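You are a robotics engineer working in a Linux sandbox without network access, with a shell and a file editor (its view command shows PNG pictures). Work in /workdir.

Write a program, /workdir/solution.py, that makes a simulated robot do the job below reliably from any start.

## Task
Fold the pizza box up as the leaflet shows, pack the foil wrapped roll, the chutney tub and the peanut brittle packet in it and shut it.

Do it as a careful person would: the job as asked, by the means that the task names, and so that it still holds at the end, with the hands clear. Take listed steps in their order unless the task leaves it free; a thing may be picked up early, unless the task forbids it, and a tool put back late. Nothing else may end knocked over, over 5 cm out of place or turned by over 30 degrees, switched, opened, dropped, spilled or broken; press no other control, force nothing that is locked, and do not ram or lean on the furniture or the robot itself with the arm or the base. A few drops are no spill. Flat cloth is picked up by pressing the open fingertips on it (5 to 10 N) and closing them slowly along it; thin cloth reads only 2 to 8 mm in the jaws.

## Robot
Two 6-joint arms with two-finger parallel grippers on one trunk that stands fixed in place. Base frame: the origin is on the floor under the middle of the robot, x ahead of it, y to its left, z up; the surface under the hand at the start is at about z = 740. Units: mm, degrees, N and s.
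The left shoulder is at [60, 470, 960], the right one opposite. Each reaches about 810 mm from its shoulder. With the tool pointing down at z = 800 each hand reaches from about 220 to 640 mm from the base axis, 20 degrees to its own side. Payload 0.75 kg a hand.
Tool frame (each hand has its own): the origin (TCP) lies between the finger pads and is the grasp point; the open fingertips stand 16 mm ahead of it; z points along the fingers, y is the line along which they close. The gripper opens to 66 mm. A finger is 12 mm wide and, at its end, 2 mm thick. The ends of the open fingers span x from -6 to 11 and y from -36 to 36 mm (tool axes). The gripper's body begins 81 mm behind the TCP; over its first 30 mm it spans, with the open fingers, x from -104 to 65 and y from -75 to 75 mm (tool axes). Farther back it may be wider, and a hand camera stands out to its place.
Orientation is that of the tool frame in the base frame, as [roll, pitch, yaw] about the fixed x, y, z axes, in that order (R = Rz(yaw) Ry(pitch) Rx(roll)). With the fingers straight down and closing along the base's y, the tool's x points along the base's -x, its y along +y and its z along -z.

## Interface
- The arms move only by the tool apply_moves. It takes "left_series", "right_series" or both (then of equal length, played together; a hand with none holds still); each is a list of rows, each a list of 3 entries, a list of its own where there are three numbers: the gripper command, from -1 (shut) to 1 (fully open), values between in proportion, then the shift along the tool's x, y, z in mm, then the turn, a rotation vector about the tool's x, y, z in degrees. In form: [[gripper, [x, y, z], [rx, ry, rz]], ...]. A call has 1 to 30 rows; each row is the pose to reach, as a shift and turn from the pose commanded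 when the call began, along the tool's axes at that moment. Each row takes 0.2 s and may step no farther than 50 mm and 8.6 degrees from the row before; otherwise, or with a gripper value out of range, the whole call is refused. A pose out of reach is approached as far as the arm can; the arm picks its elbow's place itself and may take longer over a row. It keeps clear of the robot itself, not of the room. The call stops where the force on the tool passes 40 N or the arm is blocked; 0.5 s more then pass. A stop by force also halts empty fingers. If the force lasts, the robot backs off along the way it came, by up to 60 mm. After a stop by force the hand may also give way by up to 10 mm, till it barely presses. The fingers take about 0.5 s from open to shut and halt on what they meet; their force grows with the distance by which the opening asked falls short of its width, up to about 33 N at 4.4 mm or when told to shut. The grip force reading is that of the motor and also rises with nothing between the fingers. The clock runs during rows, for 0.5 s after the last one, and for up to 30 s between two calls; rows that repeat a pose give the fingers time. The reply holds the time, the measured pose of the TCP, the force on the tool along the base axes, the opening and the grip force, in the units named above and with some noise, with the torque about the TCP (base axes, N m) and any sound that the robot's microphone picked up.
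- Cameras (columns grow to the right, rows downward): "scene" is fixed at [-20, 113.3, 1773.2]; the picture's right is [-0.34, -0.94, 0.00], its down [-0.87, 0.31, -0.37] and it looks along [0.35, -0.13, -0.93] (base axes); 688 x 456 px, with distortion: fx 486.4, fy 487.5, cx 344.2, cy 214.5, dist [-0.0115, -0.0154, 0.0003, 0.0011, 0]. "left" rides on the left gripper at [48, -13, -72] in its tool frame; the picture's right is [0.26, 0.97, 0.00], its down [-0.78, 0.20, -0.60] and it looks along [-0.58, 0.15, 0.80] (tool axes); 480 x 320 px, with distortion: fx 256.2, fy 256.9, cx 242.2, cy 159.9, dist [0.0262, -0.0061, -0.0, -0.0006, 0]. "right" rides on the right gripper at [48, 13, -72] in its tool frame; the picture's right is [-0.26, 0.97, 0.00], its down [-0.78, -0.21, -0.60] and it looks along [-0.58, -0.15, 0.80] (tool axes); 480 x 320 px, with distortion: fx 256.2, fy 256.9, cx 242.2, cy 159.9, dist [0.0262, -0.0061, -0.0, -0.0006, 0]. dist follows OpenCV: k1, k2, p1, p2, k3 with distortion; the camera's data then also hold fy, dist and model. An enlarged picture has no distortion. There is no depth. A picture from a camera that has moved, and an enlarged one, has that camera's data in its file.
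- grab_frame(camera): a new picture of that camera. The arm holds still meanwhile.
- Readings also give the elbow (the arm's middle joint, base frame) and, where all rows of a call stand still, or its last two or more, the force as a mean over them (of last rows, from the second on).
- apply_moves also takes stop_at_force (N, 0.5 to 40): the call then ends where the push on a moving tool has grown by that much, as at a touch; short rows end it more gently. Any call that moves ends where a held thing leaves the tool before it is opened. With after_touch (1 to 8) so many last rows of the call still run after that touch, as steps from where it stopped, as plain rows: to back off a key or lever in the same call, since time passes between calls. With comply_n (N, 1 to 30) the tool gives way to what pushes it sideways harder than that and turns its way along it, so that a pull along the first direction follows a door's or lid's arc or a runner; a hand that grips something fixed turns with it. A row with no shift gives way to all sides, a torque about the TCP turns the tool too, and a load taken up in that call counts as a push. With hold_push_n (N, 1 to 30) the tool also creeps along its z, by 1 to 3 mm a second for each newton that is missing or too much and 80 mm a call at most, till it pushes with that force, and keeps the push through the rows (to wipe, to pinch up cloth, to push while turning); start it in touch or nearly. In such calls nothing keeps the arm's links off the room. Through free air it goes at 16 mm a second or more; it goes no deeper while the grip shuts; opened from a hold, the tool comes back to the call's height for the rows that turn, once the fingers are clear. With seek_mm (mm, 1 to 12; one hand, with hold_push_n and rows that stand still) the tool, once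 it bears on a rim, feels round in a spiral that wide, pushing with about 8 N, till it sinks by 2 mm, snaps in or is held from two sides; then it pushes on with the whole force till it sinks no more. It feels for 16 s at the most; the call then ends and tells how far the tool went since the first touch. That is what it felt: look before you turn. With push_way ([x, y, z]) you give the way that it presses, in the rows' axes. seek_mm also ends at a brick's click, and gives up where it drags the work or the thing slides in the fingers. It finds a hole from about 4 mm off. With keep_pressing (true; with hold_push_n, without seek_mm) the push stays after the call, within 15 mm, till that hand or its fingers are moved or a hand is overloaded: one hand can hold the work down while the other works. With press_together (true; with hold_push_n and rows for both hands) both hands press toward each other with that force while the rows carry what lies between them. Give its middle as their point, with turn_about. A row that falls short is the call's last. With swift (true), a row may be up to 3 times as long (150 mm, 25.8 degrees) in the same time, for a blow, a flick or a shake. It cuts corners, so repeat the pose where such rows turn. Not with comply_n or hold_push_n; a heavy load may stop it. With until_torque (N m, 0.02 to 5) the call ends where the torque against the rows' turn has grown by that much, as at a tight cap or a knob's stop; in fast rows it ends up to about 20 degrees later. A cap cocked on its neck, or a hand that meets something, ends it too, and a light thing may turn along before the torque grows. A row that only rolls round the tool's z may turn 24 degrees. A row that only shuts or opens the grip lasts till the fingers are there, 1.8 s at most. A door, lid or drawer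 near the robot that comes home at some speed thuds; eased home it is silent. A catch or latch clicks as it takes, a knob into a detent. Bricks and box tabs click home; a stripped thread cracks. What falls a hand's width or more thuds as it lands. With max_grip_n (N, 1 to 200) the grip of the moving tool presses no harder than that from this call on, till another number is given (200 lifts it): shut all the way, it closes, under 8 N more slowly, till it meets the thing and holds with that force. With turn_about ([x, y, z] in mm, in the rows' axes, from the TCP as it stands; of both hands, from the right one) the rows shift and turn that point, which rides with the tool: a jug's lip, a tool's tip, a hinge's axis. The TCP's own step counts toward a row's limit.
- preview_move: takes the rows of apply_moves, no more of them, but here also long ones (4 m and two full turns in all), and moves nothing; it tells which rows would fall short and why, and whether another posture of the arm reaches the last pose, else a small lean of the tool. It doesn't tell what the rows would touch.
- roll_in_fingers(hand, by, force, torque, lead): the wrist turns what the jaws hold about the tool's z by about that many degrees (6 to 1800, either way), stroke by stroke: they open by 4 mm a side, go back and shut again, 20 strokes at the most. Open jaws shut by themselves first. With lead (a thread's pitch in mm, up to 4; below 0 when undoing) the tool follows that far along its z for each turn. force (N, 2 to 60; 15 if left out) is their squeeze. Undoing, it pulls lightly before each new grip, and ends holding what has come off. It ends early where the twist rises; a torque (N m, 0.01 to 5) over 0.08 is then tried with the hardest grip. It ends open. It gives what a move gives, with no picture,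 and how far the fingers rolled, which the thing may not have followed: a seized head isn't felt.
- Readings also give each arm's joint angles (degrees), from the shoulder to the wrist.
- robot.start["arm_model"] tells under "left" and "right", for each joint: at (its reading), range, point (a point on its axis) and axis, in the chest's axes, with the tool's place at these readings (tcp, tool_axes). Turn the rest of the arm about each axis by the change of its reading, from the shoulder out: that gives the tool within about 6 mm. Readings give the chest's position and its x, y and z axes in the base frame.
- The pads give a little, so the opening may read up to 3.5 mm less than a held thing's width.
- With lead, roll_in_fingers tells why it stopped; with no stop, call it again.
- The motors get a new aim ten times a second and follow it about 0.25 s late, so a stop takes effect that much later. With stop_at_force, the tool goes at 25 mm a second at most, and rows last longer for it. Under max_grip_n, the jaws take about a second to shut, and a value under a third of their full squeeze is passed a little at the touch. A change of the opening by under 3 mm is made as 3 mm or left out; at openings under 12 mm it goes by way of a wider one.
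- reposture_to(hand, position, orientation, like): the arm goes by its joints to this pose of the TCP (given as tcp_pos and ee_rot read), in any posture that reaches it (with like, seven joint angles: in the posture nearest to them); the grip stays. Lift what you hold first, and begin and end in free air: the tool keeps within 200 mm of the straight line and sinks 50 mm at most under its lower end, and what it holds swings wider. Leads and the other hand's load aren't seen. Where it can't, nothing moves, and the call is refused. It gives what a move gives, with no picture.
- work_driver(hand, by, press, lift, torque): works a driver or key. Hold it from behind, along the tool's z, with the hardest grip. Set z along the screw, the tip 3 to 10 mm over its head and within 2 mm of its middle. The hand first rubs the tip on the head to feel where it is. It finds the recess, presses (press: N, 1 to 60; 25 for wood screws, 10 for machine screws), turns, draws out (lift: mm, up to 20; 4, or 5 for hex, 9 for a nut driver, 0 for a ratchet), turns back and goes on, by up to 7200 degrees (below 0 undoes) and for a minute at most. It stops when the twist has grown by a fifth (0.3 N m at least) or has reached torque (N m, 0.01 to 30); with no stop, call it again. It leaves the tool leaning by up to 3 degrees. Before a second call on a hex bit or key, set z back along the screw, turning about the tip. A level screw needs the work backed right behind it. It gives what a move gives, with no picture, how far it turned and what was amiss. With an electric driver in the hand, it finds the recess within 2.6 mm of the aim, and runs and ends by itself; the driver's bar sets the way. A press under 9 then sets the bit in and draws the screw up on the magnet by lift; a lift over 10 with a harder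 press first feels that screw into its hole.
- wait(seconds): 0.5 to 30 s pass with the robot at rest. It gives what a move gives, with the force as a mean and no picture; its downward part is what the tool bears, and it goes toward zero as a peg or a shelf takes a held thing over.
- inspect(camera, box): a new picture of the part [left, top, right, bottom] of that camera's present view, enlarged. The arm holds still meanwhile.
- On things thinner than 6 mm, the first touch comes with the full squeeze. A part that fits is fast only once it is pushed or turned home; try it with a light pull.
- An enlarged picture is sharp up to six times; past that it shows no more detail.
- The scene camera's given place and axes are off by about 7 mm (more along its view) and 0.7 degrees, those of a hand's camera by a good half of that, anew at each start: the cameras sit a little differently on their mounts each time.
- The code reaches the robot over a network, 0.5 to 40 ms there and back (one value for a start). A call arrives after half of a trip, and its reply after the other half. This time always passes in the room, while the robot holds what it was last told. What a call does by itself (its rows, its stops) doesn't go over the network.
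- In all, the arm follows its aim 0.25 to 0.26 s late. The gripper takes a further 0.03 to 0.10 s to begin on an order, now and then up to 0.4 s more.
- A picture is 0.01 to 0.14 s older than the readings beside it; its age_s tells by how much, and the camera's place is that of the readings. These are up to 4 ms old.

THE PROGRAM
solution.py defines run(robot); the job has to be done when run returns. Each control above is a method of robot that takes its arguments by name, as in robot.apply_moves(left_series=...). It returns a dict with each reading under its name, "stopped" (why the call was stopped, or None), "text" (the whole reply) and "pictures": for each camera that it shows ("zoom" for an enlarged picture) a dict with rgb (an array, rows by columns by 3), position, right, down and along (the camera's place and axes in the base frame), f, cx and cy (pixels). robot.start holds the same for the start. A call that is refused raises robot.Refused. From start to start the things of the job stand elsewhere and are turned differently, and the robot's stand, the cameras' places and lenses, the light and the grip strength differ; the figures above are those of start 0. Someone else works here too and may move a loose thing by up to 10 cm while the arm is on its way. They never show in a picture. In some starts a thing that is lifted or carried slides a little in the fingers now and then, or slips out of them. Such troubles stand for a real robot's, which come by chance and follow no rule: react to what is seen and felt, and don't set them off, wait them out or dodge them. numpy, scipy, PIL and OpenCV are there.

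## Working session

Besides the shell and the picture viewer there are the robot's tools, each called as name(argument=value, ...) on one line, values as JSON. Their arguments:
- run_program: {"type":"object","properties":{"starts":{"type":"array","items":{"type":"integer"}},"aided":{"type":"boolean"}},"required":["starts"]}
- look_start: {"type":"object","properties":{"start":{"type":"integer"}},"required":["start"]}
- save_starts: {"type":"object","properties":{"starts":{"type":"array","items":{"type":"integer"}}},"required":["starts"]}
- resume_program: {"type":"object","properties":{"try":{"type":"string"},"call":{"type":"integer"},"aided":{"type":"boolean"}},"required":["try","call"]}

Start 0 reads:
time_s: 0.0
left_tcp_pos: [357.2, 217.0, 1002.9]
left_ee_rot: [179.4, -0.6, 179.8]
left_contact_force: [-0.2, -0.7, 0.6]
left_wrist_torque: [0.02, 0.05, -0.02]
left_grip_width: 66.0
left_grip_force: 0.0
left_joint angles: [40.5, 7.3, 0.0, 91.8, -0.1, 81.8, 40.2]
left_elbow: [134.0, 406.9, 1250.1]
right_tcp_pos: [329.5, -123.9, 1013.4]
right_ee_rot: [-179.4, -0.6, -179.8]
right_contact_force: [0.8, 0.1, 0.7]
right_wrist_torque: [0.01, -0.01, 0.01]
right_grip_width: 66.0
right_grip_force: 0.0
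right_joint angles: [52.1, 16.5, 0.0, 76.8, 0.1, 87.5, 51.8]
right_elbow: [148.0, -358.1, 1231.0]
chest position: [0.1, 0.1, 960.0]
chest axes: [[1.0, -0.0002, 0.0], [0.0002, 1.0, 0.0], [0.0, 0.0, 1.0]]
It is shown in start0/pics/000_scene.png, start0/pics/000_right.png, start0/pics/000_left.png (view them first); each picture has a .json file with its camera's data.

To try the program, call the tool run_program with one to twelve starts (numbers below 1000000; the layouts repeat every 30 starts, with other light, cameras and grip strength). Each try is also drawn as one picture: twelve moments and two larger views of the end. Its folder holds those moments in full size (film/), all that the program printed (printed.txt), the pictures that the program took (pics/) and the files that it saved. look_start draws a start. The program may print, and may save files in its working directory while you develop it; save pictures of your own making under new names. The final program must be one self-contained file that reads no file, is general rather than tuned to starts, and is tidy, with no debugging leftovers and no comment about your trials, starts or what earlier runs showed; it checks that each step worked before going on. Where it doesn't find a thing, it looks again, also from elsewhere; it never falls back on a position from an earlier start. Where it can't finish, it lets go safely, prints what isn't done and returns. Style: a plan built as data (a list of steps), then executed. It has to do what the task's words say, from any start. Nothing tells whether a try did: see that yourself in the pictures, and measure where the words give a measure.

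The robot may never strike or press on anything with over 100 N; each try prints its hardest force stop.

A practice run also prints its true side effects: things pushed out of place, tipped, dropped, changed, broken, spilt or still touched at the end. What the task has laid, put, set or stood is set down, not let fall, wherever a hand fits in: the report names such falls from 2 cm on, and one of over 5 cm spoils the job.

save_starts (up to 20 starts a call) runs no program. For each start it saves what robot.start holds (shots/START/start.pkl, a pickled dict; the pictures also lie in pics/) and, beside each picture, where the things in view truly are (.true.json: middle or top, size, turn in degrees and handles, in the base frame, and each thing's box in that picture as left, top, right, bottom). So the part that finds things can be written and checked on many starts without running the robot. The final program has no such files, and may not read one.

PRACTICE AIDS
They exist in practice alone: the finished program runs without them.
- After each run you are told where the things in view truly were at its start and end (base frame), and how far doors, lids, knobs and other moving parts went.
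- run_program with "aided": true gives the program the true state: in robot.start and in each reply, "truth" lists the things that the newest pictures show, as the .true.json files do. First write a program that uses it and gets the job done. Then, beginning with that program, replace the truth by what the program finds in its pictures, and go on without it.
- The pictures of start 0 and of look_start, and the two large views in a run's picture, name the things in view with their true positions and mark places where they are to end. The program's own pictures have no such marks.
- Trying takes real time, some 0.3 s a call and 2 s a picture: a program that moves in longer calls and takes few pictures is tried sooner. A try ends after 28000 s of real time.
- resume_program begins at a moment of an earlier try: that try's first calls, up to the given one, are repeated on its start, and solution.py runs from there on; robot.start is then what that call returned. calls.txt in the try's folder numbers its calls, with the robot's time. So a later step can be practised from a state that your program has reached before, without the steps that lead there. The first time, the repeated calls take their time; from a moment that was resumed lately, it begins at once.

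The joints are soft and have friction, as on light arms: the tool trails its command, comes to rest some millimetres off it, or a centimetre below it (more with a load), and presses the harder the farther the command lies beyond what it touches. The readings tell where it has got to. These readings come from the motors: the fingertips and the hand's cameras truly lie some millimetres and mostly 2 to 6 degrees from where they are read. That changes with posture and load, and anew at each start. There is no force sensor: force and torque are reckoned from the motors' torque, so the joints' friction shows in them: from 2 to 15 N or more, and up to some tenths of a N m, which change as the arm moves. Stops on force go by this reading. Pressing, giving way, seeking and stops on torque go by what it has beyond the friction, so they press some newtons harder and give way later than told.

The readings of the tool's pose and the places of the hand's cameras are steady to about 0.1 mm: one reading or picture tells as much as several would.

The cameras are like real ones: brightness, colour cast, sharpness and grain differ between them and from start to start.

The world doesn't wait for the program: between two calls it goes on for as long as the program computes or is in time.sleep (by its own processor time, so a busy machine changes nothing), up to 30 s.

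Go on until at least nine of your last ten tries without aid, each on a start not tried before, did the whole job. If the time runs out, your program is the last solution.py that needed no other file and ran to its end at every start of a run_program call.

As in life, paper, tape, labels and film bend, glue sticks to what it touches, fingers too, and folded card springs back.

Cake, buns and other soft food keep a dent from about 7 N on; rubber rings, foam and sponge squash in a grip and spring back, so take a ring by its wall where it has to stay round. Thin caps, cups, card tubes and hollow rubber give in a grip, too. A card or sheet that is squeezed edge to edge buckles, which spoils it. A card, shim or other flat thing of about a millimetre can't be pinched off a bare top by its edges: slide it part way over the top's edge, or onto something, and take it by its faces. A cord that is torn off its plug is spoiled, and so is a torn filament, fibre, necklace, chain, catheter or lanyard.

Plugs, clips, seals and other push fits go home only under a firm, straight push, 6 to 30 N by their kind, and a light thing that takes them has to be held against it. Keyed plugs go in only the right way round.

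```bash
cd /workdir; ls -laR . | head -50; cat start0/pics/*.json; nproc; free -g; python3 -c "import numpy, scipy, cv2, PIL; print(numpy.__version__, scipy.__version__, cv2.__version__, PIL.__version__)"; python3 --version
```

```text
.:
total 16
drwxr-xr-x  4 agent agent 4096 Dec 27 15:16 .
drwxr-xr-x 22 root  root  4096 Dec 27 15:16 ..
drwxr-xr-x  2 agent agent 4096 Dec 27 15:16 pics
drwxr-xr-x  3 agent agent 4096 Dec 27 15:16 start0

./pics:
total 8
drwxr-xr-x 2 agent agent 4096 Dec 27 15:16 .
drwxr-xr-x 4 agent agent 4096 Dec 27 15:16 ..

./start0:
total 12
drwxr-xr-x 3 agent agent 4096 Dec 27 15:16 .
drwxr-xr-x 4 agent agent 4096 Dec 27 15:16 ..
drwxr-xr-x 2 agent agent 4096 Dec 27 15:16 pics

./start0/pics:
total 844
drwxr-xr-x 2 agent agent   4096 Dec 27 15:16 .
drwxr-xr-x 3 agent agent   4096 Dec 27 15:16 ..
-rw-r--r-- 1 agent agent    273 Jan  1  1970 000_left.json
-rw-r--r-- 1 agent agent 179440 Jan  1  1970 000_left.png
-rw-r--r-- 1 agent agent    276 Jan  1  1970 000_right.json
-rw-r--r-- 1 agent agent 202489 Jan  1  1970 000_right.png
-rw-r--r-- 1 agent agent    276 Jan  1  1970 000_scene.json
-rw-r--r-- 1 agent agent 458701 Jan  1  1970 000_scene.png
{"position": [309.7, 203.2, 1076.2], "right": [-0.2537, 0.9672, 0.0144], "down": [0.7822, 0.1964, 0.5912], "along": [0.5691, 0.1612, -0.8063], "f": 256.2, "cx": 242.2, "cy": 159.9, "fy": 256.9, "dist": [0.0262, -0.0061, -0.0, -0.0006, 0], "model": "radial", "age_s": 0.114}{"position": [281.7, -110.8, 1086.8], "right": [0.2512, 0.9678, -0.0125], "down": [0.7831, -0.1956, 0.5903], "along": [0.5689, -0.1581, -0.8071], "f": 256.2, "cx": 242.2, "cy": 159.9, "fy": 256.9, "dist": [0.0262, -0.0061, -0.0, -0.0006, 0], "model": "radial", "age_s": 0.126}{"position": [-20.0, 113.3, 1773.2], "right": [-0.3391, -0.9408, 0.0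], "down": [-0.8727, 0.3146, -0.3734], "along": [0.3513, -0.1266, -0.9277], "f": 486.4, "cx": 344.2, "cy": 214.5, "fy": 487.5, "dist": [-0.0115, -0.0154, 0.0003, 0.0011, 0], "model": "radial", "age_s": 0.134}2
               total        used        free      shared  buff/cache   available
Mem:               3           0           3           0           0           3
Swap:              0           0           0
2.3.5 1.16.1 4.12.0 12.3.0
Python 3.13.15
```

View /workdir/start0/pics/000_scene.png

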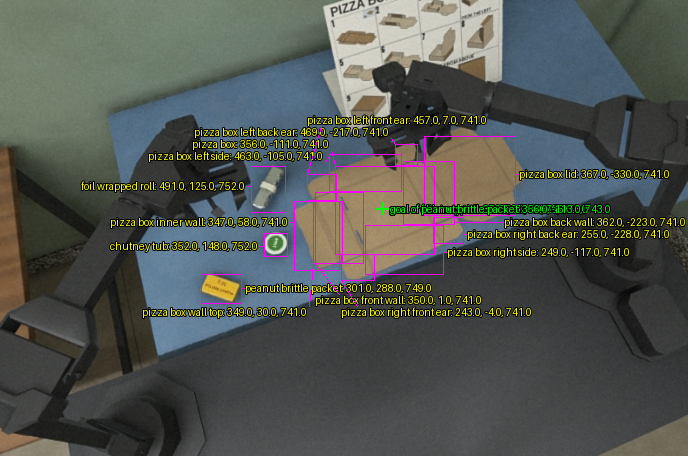

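View /workdir/start0/pics/000_right.png

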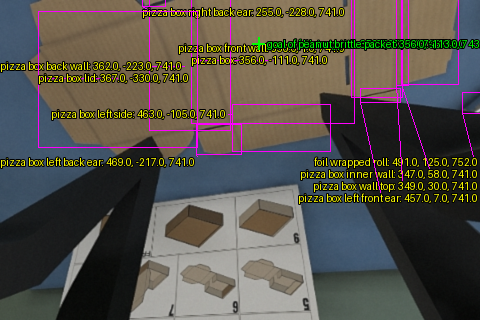

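View /workdir/start0/pics/000_left.png

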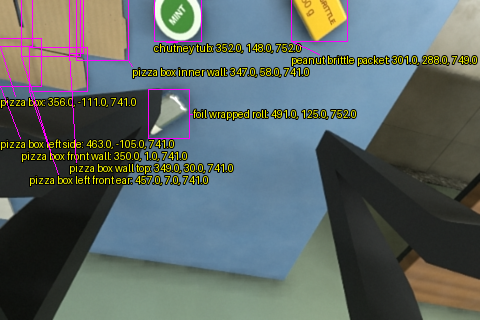

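save_starts(starts=[0,1,2,3,4,5,6,7,8,9,10,11,12,13,14,15,16,17,18,19])

```text
shots/0: start.pkl, pics/000_scene.true.json, pics/000_right.true.json, pics/000_left.true.json
shots/1: start.pkl, pics/000_scene.true.json, pics/000_right.true.json, pics/000_left.true.json
shots/2: start.pkl, pics/000_scene.true.json, pics/000_right.true.json, pics/000_left.true.json
shots/3: start.pkl, pics/000_scene.true.json, pics/000_right.true.json, pics/000_left.true.json
shots/4: start.pkl, pics/000_scene.true.json, pics/000_right.true.json, pics/000_left.true.json
shots/5: start.pkl, pics/000_scene.true.json, pics/000_right.true.json, pics/000_left.true.json
shots/6: start.pkl, pics/000_scene.true.json, pics/000_right.true.json, pics/000_left.true.json
shots/7: start.pkl, pics/000_scene.true.json, pics/000_right.true.json, pics/000_left.true.json
shots/8: start.pkl, pics/000_scene.true.json, pics/000_right.true.json, pics/000_left.true.json
shots/9: start.pkl, pics/000_scene.true.json, pics/000_right.true.json, pics/000_left.true.json
shots/10: start.pkl, pics/000_scene.true.json, pics/000_right.true.json, pics/000_left.true.json
shots/11: start.pkl, pics/000_scene.true.json, pics/000_right.true.json, pics/000_left.true.json
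shots/12: start.pkl, pics/000_scene.true.json, pics/000_right.true.json, pics/000_left.true.json
shots/13: start.pkl, pics/000_scene.true.json, pics/000_right.true.json, pics/000_left.true.json
shots/14: start.pkl, pics/000_scene.true.json, pics/000_right.true.json, pics/000_left.true.json
shots/15: start.pkl, pics/000_scene.true.json, pics/000_right.true.json, pics/000_left.true.json
shots/16: start.pkl, pics/000_scene.true.json, pics/000_right.true.json, pics/000_left.true.json
shots/17: start.pkl, pics/000_scene.true.json, pics/000_right.true.json, pics/000_left.true.json
shots/18: start.pkl, pics/000_scene.true.json, pics/000_right.true.json, pics/000_left.true.json
shots/19: start.pkl, pics/000_scene.true.json, pics/000_right.true.json, pics/000_left.true.json
```

save_starts(starts=[20,21,22,23,24,25,26,27,28,29])

```text
shots/20: start.pkl, pics/000_scene.true.json, pics/000_right.true.json, pics/000_left.true.json
shots/21: start.pkl, pics/000_scene.true.json, pics/000_right.true.json, pics/000_left.true.json
shots/22: start.pkl, pics/000_scene.true.json, pics/000_right.true.json, pics/000_left.true.json
shots/23: start.pkl, pics/000_scene.true.json, pics/000_right.true.json, pics/000_left.true.json
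shots/24: start.pkl, pics/000_scene.true.json, pics/000_right.true.json, pics/000_left.true.json
shots/25: start.pkl, pics/000_scene.true.json, pics/000_right.true.json, pics/000_left.true.json
shots/26: start.pkl, pics/000_scene.true.json, pics/000_right.true.json, pics/000_left.true.json
shots/27: start.pkl, pics/000_scene.true.json, pics/000_right.true.json, pics/000_left.true.json
shots/28: start.pkl, pics/000_scene.true.json, pics/000_right.true.json, pics/000_left.true.json
shots/29: start.pkl, pics/000_scene.true.json, pics/000_right.true.json, pics/000_left.true.json
```

```bash
cd /workdir; ls -R shots/0; cat shots/0/pics/000_scene.true.json; python3 -c "
import pickle
s=pickle.load(open('shots/0/start.pkl','rb'))
for k,v in s.items():
    if k=='pictures':
        for c,p in v.items(): print(c,{a:(b if a!='rgb' else b.shape) for a,b in p.items()})
    else: print(k,repr(v))
"
```

```text
shots/0:
pics
start.pkl

shots/0/pics:
000_left.json
000_left.png
000_left.true.json
000_right.json
000_right.png
000_right.true.json
000_scene.json
000_scene.png
000_scene.true.json
{"time_s": 0.0, "things": [{"name": "pizza box", "centre": [356.0, -111.0, 741.0], "size": [163.0, 173.0, 3.0], "yaw": -177.0, "tilt": 0, "foot_top_z": [740.0, 743.0], "box": [335, 166, 434, 254]}, {"name": "foil wrapped roll", "centre": [491.0, 125.0, 752.0], "size": [115.0, 36.0, 24.0], "yaw": 137.0, "tilt": 0, "foot_top_z": [740.0, 764.0], "box": [251, 166, 285, 212]}, {"name": "pizza box inside", "top": [356.0, -113.0, 743.0], "size": [136.0, 136.0], "yaw": -177.0}, {"name": "chutney tub", "centre": [352.0, 148.0, 752.0], "size": [50.0, 50.0, 24.0], "yaw": 148.0, "tilt": 0, "foot_top_z": [740.0, 764.0], "box": [264, 233, 287, 256]}, {"name": "peanut brittle packet", "centre": [301.0, 288.0, 749.0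], "size": [75.0, 40.0, 18.0], "yaw": 51.0, "tilt": 0, "foot_top_z": [740.0, 758.0], "box": [201, 274, 241, 303]}, {"name": "pizza box right side", "centre": [249.0, -117.0, 741.0], "moves": "turns", "axis": [-0.05, 1.0, 0.0], "pivot": [275.0, -115.0, 741.0], "now": -0.0, "shut_open": [90.0, 0.0], "box": [365, 225, 443, 274]}, {"name": "pizza box back wall", "centre": [362.0, -223.0, 741.0], "moves": "turns", "axis": [-1.0, -0.05, 0.0], "pivot": [361.0, -197.0, 741.0], "now": -0.0, "shut_open": [90.0, 0.0], "box": [403, 161, 454, 224]}, {"name": "pizza box right back ear", "centre": [255.0, -228.0, 741.0], "handles": [[260.0, -250.0, 741.0]], "moves": "turns", "axis": [-1.0, -0.05, 0.0], "pivot": [253.0, -200.0, 741.0], "now": 0.0, "shut_open": [90.0, 0.0], "box": [433, 217, 463, 243]}, {"name": "pizza box left side", "centre": [463.0, -105.0, 741.0], "moves": "turns", "axis": [0.05, -1.0, 0.0], "pivot": [437.0, -107.0, 741.0], "now": -0.0, "shut_open": [90.0, 0.0], "box": [329, 154, 401, 191]}, {"name": "pizza box front wall", "centre": [350.0, 1.0, 741.0], "moves": "turns", "axis": [1.0, 0.05, 0.0], "pivot": [352.0, -25.0, 741.0], "now": -0.0, "shut_open": [90.0, 0.0], "box": [315, 192, 363, 263]}, {"name": "pizza box inner wall", "centre": [347.0, 58.0, 741.0], "handles": [[346.0, 75.0, 741.0]], "moves": "turns", "axis": [1.0, 0.05, 0.0], "pivot": [349.0, 33.0, 741.0], "now": -0.0, "shut_open": [90.0, 0.0], "box": [294, 201, 339, 270]}, {"name": "pizza box right front ear", "centre": [243.0, -4.0, 741.0], "handles": [[247.0, 19.0, 741.0]], "moves": "turns", "axis": [1.0, 0.05, 0.0], "pivot": [244.0, -33.0, 741.0], "now": -0.0, "shut_open": [90.0, 0.0], "box": [341, 254, 374, 280]}, {"name": "pizza box left back ear", "centre": [469.0, -217.0, 741.0], "handles": [[460.0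, -240.0, 741.0]], "moves": "turns", "axis": [-1.0, -0.05, 0.0], "pivot": [468.0, -189.0, 741.0], "now": 0.0, "shut_open": [90.0, 0.0], "box": [395, 144, 417, 165]}, {"name": "pizza box wall top", "centre": [349.0, 30.0, 741.0], "moves": "turns", "axis": [1.0, 0.05, 0.0], "pivot": [349.0, 26.0, 741.0], "now": -0.0, "shut_open": [90.0, 0.0], "box": [313, 201, 342, 263]}, {"name": "pizza box left front ear", "centre": [457.0, 7.0, 741.0], "handles": [[446.0, 29.0, 741.0]], "moves": "turns", "axis": [1.0, 0.05, 0.0], "pivot": [459.0, -22.0, 741.0], "now": -0.0, "shut_open": [90.0, 0.0], "box": [307, 174, 336, 200]}, {"name": "pizza box lid", "centre": [367.0, -330.0, 741.0], "moves": "turns", "axis": [-1.0, -0.05, 0.0], "pivot": [363.0, -248.0, 741.0], "now": 0.0, "shut_open": [90.0, 0.0], "box": [424, 136, 515, 215]}]}stopped None
text 'time_s: 0.0\nleft_tcp_pos: [357.2, 217.0, 1002.9]\nleft_ee_rot: [179.4, -0.6, 179.8]\nleft_contact_force: [-0.2, -0.7, 0.6]\nleft_wrist_torque: [0.02, 0.05, -0.02]\nleft_grip_width: 66.0\nleft_grip_force: 0.0\nleft_joint angles: [40.5, 7.3, 0.0, 91.8, -0.1, 81.8, 40.2]\nleft_elbow: [134.0, 406.9, 1250.1]\nright_tcp_pos: [329.5, -123.9, 1013.4]\nright_ee_rot: [-179.4, -0.6, -179.8]\nright_contact_force: [0.8, 0.1, 0.7]\nright_wrist_torque: [0.01, -0.01, 0.01]\nright_grip_width: 66.0\nright_grip_force: 0.0\nright_joint angles: [52.1, 16.5, 0.0, 76.8, 0.1, 87.5, 51.8]\nright_elbow: [148.0, -358.1, 1231.0]\nchest position: [0.1, 0.1, 960.0]\nchest axes: [[1.0, -0.0002, 0.0], [0.0002, 1.0, 0.0], [0.0, 0.0, 1.0]]'
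time_s 0.0
left_tcp_pos [357.2, 217.0, 1002.9]
left_ee_rot [179.4, -0.6, 179.8]
left_contact_force [-0.2, -0.7, 0.6]
left_wrist_torque [0.02, 0.05, -0.02]
left_grip_width 66.0
left_grip_force 0.0
left_joint angles [40.5, 7.3, 0.0, 91.8, -0.1, 81.8, 40.2]
left_elbow [134.0, 406.9, 1250.1]
right_tcp_pos [329.5, -123.9, 1013.4]
right_ee_rot [-179.4, -0.6, -179.8]
right_contact_force [0.8, 0.1, 0.7]
right_wrist_torque [0.01, -0.01, 0.01]
right_grip_width 66.0
right_grip_force 0.0
right_joint angles [52.1, 16.5, 0.0, 76.8, 0.1, 87.5, 51.8]
right_elbow [148.0, -358.1, 1231.0]
chest position [0.1, 0.1, 960.0]
chest axes [[1.0, -0.0002, 0.0], [0.0002, 1.0, 0.0], [0.0, 0.0, 1.0]]
scene {'position': array([ -20. ,  113.3, 1773.2]), 'right': array([-0.3391, -0.9408,  0.    ]), 'down': array([-0.8727,  0.3146, -0.3734]), 'along': array([ 0.3513, -0.1266, -0.9277]), 'f': 486.4, 'cx': 344.2, 'cy': 214.5, 'fy': 487.5, 'dist': array([-0.0115, -0.0154,  0.0003,  0.0011,  0.    ]), 'model': 'radial', 'age_s': 0.134, 'rgb': (456, 688, 3)}
right {'position': array([ 281.7, -110.8, 1086.8]), 'right': array([ 0.2512,  0.9678, -0.0125]), 'down': array([ 0.7831, -0.1956,  0.5903]), 'along': array([ 0.5689, -0.1581, -0.8071]), 'f': 256.2, 'cx': 242.2, 'cy': 159.9, 'fy': 256.9, 'dist': array([ 0.0262, -0.0061, -0.    , -0.0006,  0.    ]), 'model': 'radial', 'age_s': 0.126, 'rgb': (320, 480, 3)}
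left {'position': array([ 309.7,  203.2, 1076.2]), 'right': array([-0.2537,  0.9672,  0.0144]), 'down': array([0.7822, 0.1964, 0.5912]), 'along': array([ 0.5691,  0.1612, -0.8063]), 'f': 256.2, 'cx': 242.2, 'cy': 159.9, 'fy': 256.9, 'dist': array([ 0.0262, -0.0061, -0.    , -0.0006,  0.    ]), 'model': 'radial', 'age_s': 0.114, 'rgb': (320, 480, 3)}
arm_model {'left': {'at': [40.47, 7.27, 0.0, 91.83, -0.08, 81.81, 40.24], 'range': [[-175.0, 175.0], [-104.0, 70.0], [0.0, 0.0], [2.0, 178.0], [-175.0, 175.0], [-105.0, 126.0], [-175.0, 175.0]], 'point': [[60.0, 470.0, -48.1], [60.0, 470.0, 0.0], [60.0, 470.0, 0.0], [133.8, 407.0, 290.1], [284.0, 278.9, 258.4], [359.2, 214.8, 242.6], [358.0, 216.0, 137.9]], 'axis': [[0.0, 0.0, -1.0], [0.649, 0.7608, 0.0], [0.0, 0.0, 0.0], [0.649, 0.7608, 0.0], [-0.7512, 0.6408, 0.1581], [0.6492, 0.7606, 0.0014], [0.0111, -0.0113, 0.9999]], 'slides': [False, False, False, False, False, False, False], 'tcp': [357.0, 217.0, 42.9], 'tool_axes': [[-0.9999, 0.0033, 0.0103], [0.0035, 0.9999, 0.0113], [-0.0103, 0.0113, -0.9999]]}, 'right': {'at': [52.06, 16.54, 0.0, 76.84, 0.13, 87.53, 51.79], 'range': [[-175.0, 175.0], [-104.0, 70.0], [0.0, 0.0], [2.0, 178.0], [-175.0, 175.0], [-105.0, 126.0], [-175.0, 175.0]], 'point': [[60.0, -470.0, -48.0], [60.0, -470.0, 0.0], [60.0, -470.0, 0.0], [147.6, -357.6, 270.6], [270.4, -200.2, 258.9], [331.7, -121.5, 253.0], [330.5, -122.6, 148.3]], 'axis': [[0.0, 0.0, 1.0], [-0.7886, 0.6149, 0.0], [0.0, 0.0, 0.0], [-0.7886, 0.6149, 0.0], [0.6138, 0.7873, -0.0588], [-0.7886, 0.615, 0.0022], [-0.0115, -0.0111, -0.9999]], 'slides': [False, False, False, False, False, False, False], 'tcp': [329.5, -123.7, 53.3], 'tool_axes': [[-0.9999, -0.0037, 0.0107], [-0.0039, 0.9999, -0.011], [-0.0107, -0.0111, -0.9999]]}}
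```

```bash
cd /workdir; mkdir -p tmp; python3 -c "
import cv2, numpy as np, pickle, json
for part in range(3):
    ims=[]
    for s in range(part*10,part*10+10):
        im=cv2.imread(f'shots/{s}/pics/000_scene.png')
        im=cv2.resize(im,(516,342),interpolation=cv2.INTER_AREA)
        cv2.putText(im,str(s),(5,25),0,0.8,(0,0,255),2)
        ims.append(im)
    ims+= [np.zeros_like(ims[0])]*2
    cv2.imwrite(f'tmp/m{part}.png',np.vstack([np.hstack(ims[i*3:i*3+3]) for i in range(4)]))
for s in range(30):
    t=json.load(open(f'shots/{s}/pics/000_scene.true.json'))['things']
    st=pickle.load(open(f'shots/{s}/start.pkl','rb'))
    print(s, st['pictures']['scene']['position'], st['left_tcp_pos'], st['right_tcp_pos'])
    for o in t:
        if 'size' in o and 'centre' in o: print('    ',o['name'],o['centre'],o['size'],o['yaw'])
"
```

```text
0 [ -20.   113.3 1773.2] [357.2, 217.0, 1002.9] [329.5, -123.9, 1013.4]
     pizza box [356.0, -111.0, 741.0] [163.0, 173.0, 3.0] -177.0
     foil wrapped roll [491.0, 125.0, 752.0] [115.0, 36.0, 24.0] 137.0
     chutney tub [352.0, 148.0, 752.0] [50.0, 50.0, 24.0] 148.0
     peanut brittle packet [301.0, 288.0, 749.0] [75.0, 40.0, 18.0] 51.0
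1 [ -70.6 -356.9 2092.4] [279.1, 74.1, 1065.2] [325.4, -136.5, 1045.5]
     pizza box [364.0, -181.0, 741.0] [163.0, 173.0, 3.0] 177.0
     foil wrapped roll [472.0, 162.0, 752.0] [115.0, 36.0, 24.0] -88.0
     chutney tub [500.0, 32.0, 752.0] [50.0, 50.0, 24.0] -2.0
     peanut brittle packet [233.0, 72.0, 749.0] [75.0, 40.0, 18.0] -178.0
2 [ 169.5 -262.6 1802.1] [351.4, 9.3, 1016.1] [369.7, -316.3, 1049.0]
     pizza box [301.0, -276.0, 741.0] [163.0, 173.0, 3.0] 173.0
     foil wrapped roll [419.0, 8.0, 752.0] [115.0, 36.0, 24.0] -118.0
     chutney tub [257.0, 2.0, 752.0] [50.0, 50.0, 24.0] -86.0
     peanut brittle packet [300.0, 86.0, 749.0] [75.0, 40.0, 18.0] 60.0
3 [ 133.6 -278.3 1805.3] [383.6, 163.2, 969.8] [322.2, -142.4, 1007.7]
     pizza box [326.0, -250.0, 741.0] [163.0, 173.0, 3.0] -177.0
     foil wrapped roll [435.0, -7.0, 752.0] [115.0, 36.0, 24.0] 173.0
     chutney tub [355.0, 228.0, 752.0] [50.0, 50.0, 24.0] 129.0
     peanut brittle packet [533.0, 137.0, 749.0] [75.0, 40.0, 18.0] 122.0
4 [ 309.8  282.9 1771.1] [420.8, 413.4, 1030.4] [350.9, -19.8, 981.7]
     pizza box [395.0, -26.0, 741.0] [163.0, 173.0, 3.0] -158.0
     foil wrapped roll [476.0, 176.0, 752.0] [115.0, 36.0, 24.0] 156.0
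     chutney tub [561.0, 263.0, 752.0] [50.0, 50.0, 24.0] -104.0
     peanut brittle packet [408.0, 331.0, 749.0] [75.0, 40.0, 18.0] -124.0
5 [  46.9 -102.7 2152.9] [318.8, 151.4, 1032.3] [386.7, -154.5, 969.8]
     pizza box [360.0, -133.0, 741.0] [163.0, 173.0, 3.0] -157.0
     foil wrapped roll [238.0, 164.0, 752.0] [115.0, 36.0, 24.0] 86.0
     chutney tub [522.0, 68.0, 752.0] [50.0, 50.0, 24.0] 86.0
     peanut brittle packet [430.0, 229.0, 749.0] [75.0, 40.0, 18.0] -8.0
6 [ 125.5 -121.  1746.6] [324.0, 140.2, 1048.5] [328.3, -128.2, 986.2]
     pizza box [445.0, -153.0, 741.0] [163.0, 173.0, 3.0] 171.0
     foil wrapped roll [532.0, 95.0, 752.0] [115.0, 36.0, 24.0] 56.0
     chutney tub [352.0, 74.0, 752.0] [50.0, 50.0, 24.0] -47.0
     peanut brittle packet [390.0, 207.0, 749.0] [75.0, 40.0, 18.0] -50.0
7 [ 117.3 -351.2 1733.1] [340.4, 90.5, 969.4] [322.8, -141.3, 1006.1]
     pizza box [381.0, -192.0, 741.0] [163.0, 173.0, 3.0] 150.0
     foil wrapped roll [437.0, 108.0, 752.0] [115.0, 36.0, 24.0] 105.0
     chutney tub [355.0, 216.0, 752.0] [50.0, 50.0, 24.0] 121.0
     peanut brittle packet [298.0, 75.0, 749.0] [75.0, 40.0, 18.0] 148.0
8 [  97.8   19.4 1766. ] [374.0, 184.4, 974.2] [386.0, -155.5, 980.4]
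     pizza box [357.0, -74.0, 741.0] [163.0, 173.0, 3.0] -172.0
     foil wrapped roll [578.0, 120.0, 752.0] [115.0, 36.0, 24.0] 4.0
     chutney tub [468.0, 161.0, 752.0] [50.0, 50.0, 24.0] -41.0
     peanut brittle packet [299.0, 203.0, 749.0] [75.0, 40.0, 18.0] -84.0
9 [ -16.   106.5 2051.3] [382.7, 165.7, 983.3] [379.3, -172.6, 987.8]
     pizza box [277.0, -153.0, 741.0] [163.0, 173.0, 3.0] -171.0
     foil wrapped roll [505.0, 9.0, 752.0] [115.0, 36.0, 24.0] -13.0
     chutney tub [289.0, 113.0, 752.0] [50.0, 50.0, 24.0] 10.0
     peanut brittle packet [394.0, 191.0, 749.0] [75.0, 40.0, 18.0] -137.0
10 [ 228.2 -276.8 1862.9] [349.3, 43.7, 1019.1] [439.8, -353.7, 1045.0]
     pizza box [451.0, -312.0, 741.0] [163.0, 173.0, 3.0] 175.0
     foil wrapped roll [543.0, 10.0, 752.0] [115.0, 36.0, 24.0] -71.0
     chutney tub [329.0, -65.0, 752.0] [50.0, 50.0, 24.0] 83.0
     peanut brittle packet [321.0, 198.0, 749.0] [75.0, 40.0, 18.0] -89.0
11 [ 126.2 -108.9 1726.2] [368.4, 195.7, 1002.2] [329.3, -126.1, 994.9]
     pizza box [383.0, -116.0, 741.0] [163.0, 173.0, 3.0] 176.0
     foil wrapped roll [588.0, 205.0, 752.0] [115.0, 36.0, 24.0] 161.0
     chutney tub [416.0, 208.0, 752.0] [50.0, 50.0, 24.0] -101.0
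     peanut brittle packet [579.0, 107.0, 749.0] [75.0, 40.0, 18.0] 173.0
12 [  21.4  -94.3 2141.3] [269.2, 104.0, 1059.6] [320.4, -147.4, 1015.1]
     pizza box [351.0, -114.0, 741.0] [163.0, 173.0, 3.0] 169.0
     foil wrapped roll [561.0, 100.0, 752.0] [115.0, 36.0, 24.0] -66.0
     chutney tub [433.0, 130.0, 752.0] [50.0, 50.0, 24.0] 48.0
     peanut brittle packet [314.0, 213.0, 749.0] [75.0, 40.0, 18.0] 140.0
13 [  46.5   20.5 1811.4] [408.4, 219.8, 972.6] [333.7, -114.5, 996.1]
     pizza box [279.0, -183.0, 741.0] [163.0, 173.0, 3.0] -154.0
     foil wrapped roll [420.0, 125.0, 752.0] [115.0, 36.0, 24.0] -85.0
     chutney tub [400.0, 248.0, 752.0] [50.0, 50.0, 24.0] 36.0
     peanut brittle packet [286.0, 116.0, 749.0] [75.0, 40.0, 18.0] -137.0
14 [  19.4 -366.  1801.1] [283.3, 55.6, 1073.8] [372.0, -187.9, 996.6]
     pizza box [409.0, -250.0, 741.0] [163.0, 173.0, 3.0] -150.0
     foil wrapped roll [494.0, 48.0, 752.0] [115.0, 36.0, 24.0] -174.0
     chutney tub [293.0, -22.0, 752.0] [50.0, 50.0, 24.0] 48.0
     peanut brittle packet [476.0, 177.0, 749.0] [75.0, 40.0, 18.0] -72.0
     leaflet [712.0, -281.0, 873.0] [420.0, 193.0, 265.0] -74.0
15 [  61.6 -201.7 1822.7] [332.4, 119.0, 1022.1] [351.8, -224.3, 1032.3]
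     pizza box [326.0, -214.0, 741.0] [163.0, 173.0, 3.0] 176.0
     foil wrapped roll [442.0, 170.0, 752.0] [115.0, 36.0, 24.0] -71.0
     chutney tub [386.0, 30.0, 752.0] [50.0, 50.0, 24.0] -7.0
     peanut brittle packet [248.0, 192.0, 749.0] [75.0, 40.0, 18.0] -26.0
     leaflet [626.0, -267.0, 873.0] [420.0, 193.0, 265.0] -99.0
16 [  96.3 -406.1 1735.1] [330.9, 122.4, 1012.5] [366.0, -200.4, 1041.0]
     pizza box [300.0, -158.0, 741.0] [163.0, 173.0, 3.0] 169.0
     foil wrapped roll [477.0, 59.0, 752.0] [115.0, 36.0, 24.0] -162.0
     chutney tub [277.0, 141.0, 752.0] [50.0, 50.0, 24.0] -104.0
     peanut brittle packet [492.0, 228.0, 749.0] [75.0, 40.0, 18.0] 106.0
     leaflet [654.0, -193.0, 873.0] [420.0, 193.0, 265.0] -90.0
17 [  83.9 -142.3 1732.8] [334.2, 114.4, 1033.2] [372.7, -187.4, 1001.0]
     pizza box [390.0, -135.0, 741.0] [163.0, 173.0, 3.0] 153.0
     foil wrapped roll [609.0, 164.0, 752.0] [115.0, 36.0, 24.0] 8.0
     chutney tub [403.0, 207.0, 752.0] [50.0, 50.0, 24.0] -120.0
     peanut brittle packet [313.0, 93.0, 749.0] [75.0, 40.0, 18.0] -36.0
18 [ 153.7 -424.6 1758.3] [284.3, 46.9, 1044.2] [397.8, -410.3, 1053.6]
     pizza box [249.0, -238.0, 741.0] [163.0, 173.0, 3.0] 170.0
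     foil wrapped roll [535.0, 38.0, 752.0] [115.0, 36.0, 24.0] 145.0
     chutney tub [449.0, -65.0, 752.0] [50.0, 50.0, 24.0] -12.0
     peanut brittle packet [262.0, 76.0, 749.0] [75.0, 40.0, 18.0] -91.0
     leaflet [661.0, -312.0, 873.0] [420.0, 193.0, 265.0] -72.0
19 [  29.3 -113.8 2128.2] [352.2, 12.4, 1012.2] [341.6, -301.9, 1059.0]
     pizza box [368.0, -287.0, 741.0] [163.0, 173.0, 3.0] 170.0
     foil wrapped roll [445.0, 5.0, 752.0] [115.0, 36.0, 24.0] -2.0
     chutney tub [433.0, 195.0, 752.0] [50.0, 50.0, 24.0] 159.0
     peanut brittle packet [304.0, 11.0, 749.0] [75.0, 40.0, 18.0] -35.0
20 [ 261.2 -227.5 1745.7] [333.5, 114.9, 1021.5] [362.5, -206.5, 1030.4]
     pizza box [410.0, -189.0, 741.0] [163.0, 173.0, 3.0] 170.0
     foil wrapped roll [364.0, 114.0, 752.0] [115.0, 36.0, 24.0] -62.0
     chutney tub [270.0, 116.0, 752.0] [50.0, 50.0, 24.0] -24.0
     peanut brittle packet [470.0, 147.0, 749.0] [75.0, 40.0, 18.0] 8.0
21 [ 109.5 -271.1 2108.6] [328.8, 127.6, 1052.8] [354.4, -220.3, 1036.2]
     pizza box [455.0, -211.0, 741.0] [163.0, 173.0, 3.0] 150.0
     foil wrapped roll [615.0, 104.0, 752.0] [115.0, 36.0, 24.0] -63.0
     chutney tub [504.0, 83.0, 752.0] [50.0, 50.0, 24.0] 119.0
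     peanut brittle packet [387.0, 126.0, 749.0] [75.0, 40.0, 18.0] -120.0
22 [ -48.7 -136.5 2119.1] [340.9, 89.6, 990.9] [320.5, -146.6, 1037.2]
     pizza box [350.0, -183.0, 741.0] [163.0, 173.0, 3.0] -170.0
     foil wrapped roll [442.0, 111.0, 752.0] [115.0, 36.0, 24.0] 55.0
     chutney tub [325.0, 107.0, 752.0] [50.0, 50.0, 24.0] 16.0
     peanut brittle packet [276.0, 205.0, 749.0] [75.0, 40.0, 18.0] -27.0
     leaflet [641.0, -224.0, 873.0] [420.0, 193.0, 265.0] -79.0
23 [ 103.7 -205.1 1803.3] [309.8, 170.9, 1058.4] [388.1, -150.8, 976.3]
     pizza box [290.0, -130.0, 741.0] [163.0, 173.0, 3.0] -175.0
     foil wrapped roll [568.0, 60.0, 752.0] [115.0, 36.0, 24.0] -70.0
     chutney tub [457.0, 94.0, 752.0] [50.0, 50.0, 24.0] -70.0
     peanut brittle packet [312.0, 272.0, 749.0] [75.0, 40.0, 18.0] -179.0
24 [ -31.   434.7 1606.1] [382.1, 314.9, 1022.2] [347.9, -58.4, 981.0]
     pizza box [281.0, -78.0, 741.0] [163.0, 173.0, 3.0] 151.0
     foil wrapped roll [471.0, 251.0, 752.0] [115.0, 36.0, 24.0] -129.0
     chutney tub [356.0, 196.0, 752.0] [50.0, 50.0, 24.0] 119.0
     peanut brittle packet [355.0, 297.0, 749.0] [75.0, 40.0, 18.0] -48.0
25 [ 111.8 -436.4 1719. ] [333.2, 115.9, 993.2] [328.7, -126.5, 983.2]
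     pizza box [417.0, -176.0, 741.0] [163.0, 173.0, 3.0] 159.0
     foil wrapped roll [504.0, 83.0, 752.0] [115.0, 36.0, 24.0] 129.0
     chutney tub [408.0, 104.0, 752.0] [50.0, 50.0, 24.0] -179.0
     peanut brittle packet [313.0, 142.0, 749.0] [75.0, 40.0, 18.0] 40.0
26 [ 135.9 -171.3 1828.6] [336.4, 104.7, 1004.2] [328.4, -128.8, 1023.7]
     pizza box [329.0, -214.0, 741.0] [163.0, 173.0, 3.0] -160.0
     foil wrapped roll [396.0, 201.0, 752.0] [115.0, 36.0, 24.0] -18.0
     chutney tub [408.0, 110.0, 752.0] [50.0, 50.0, 24.0] 10.0
     peanut brittle packet [278.0, 49.0, 749.0] [75.0, 40.0, 18.0] -115.0
     leaflet [658.0, -225.0, 873.0] [420.0, 193.0, 265.0] -95.0
27 [ 150.5 -227.1 1777.2] [392.4, 257.0, 996.0] [282.5, -59.8, 1062.1]
     pizza box [355.0, -112.0, 741.0] [163.0, 173.0, 3.0] 155.0
     foil wrapped roll [389.0, 128.0, 752.0] [115.0, 36.0, 24.0] 9.0
     chutney tub [283.0, 153.0, 752.0] [50.0, 50.0, 24.0] -80.0
     peanut brittle packet [356.0, 308.0, 749.0] [75.0, 40.0, 18.0] -29.0
28 [  14.7 -185.  2063.7] [385.9, 272.3, 1069.9] [329.1, -126.3, 1035.0]
     pizza box [367.0, -97.0, 741.0] [163.0, 173.0, 3.0] -177.0
     foil wrapped roll [512.0, 101.0, 752.0] [115.0, 36.0, 24.0] -179.0
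     chutney tub [312.0, 158.0, 752.0] [50.0, 50.0, 24.0] 116.0
     peanut brittle packet [435.0, 197.0, 749.0] [75.0, 40.0, 18.0] -162.0
29 [ -87.4  712.6 1921.2] [388.7, 287.3, 1001.3] [350.5, -29.1, 988.4]
     pizza box [294.0, -30.0, 741.0] [163.0, 173.0, 3.0] -149.0
     foil wrapped roll [474.0, 162.0, 752.0] [115.0, 36.0, 24.0] -54.0
     peanut brittle packet [353.0, 382.0, 749.0] [75.0, 40.0, 18.0] -144.0
```

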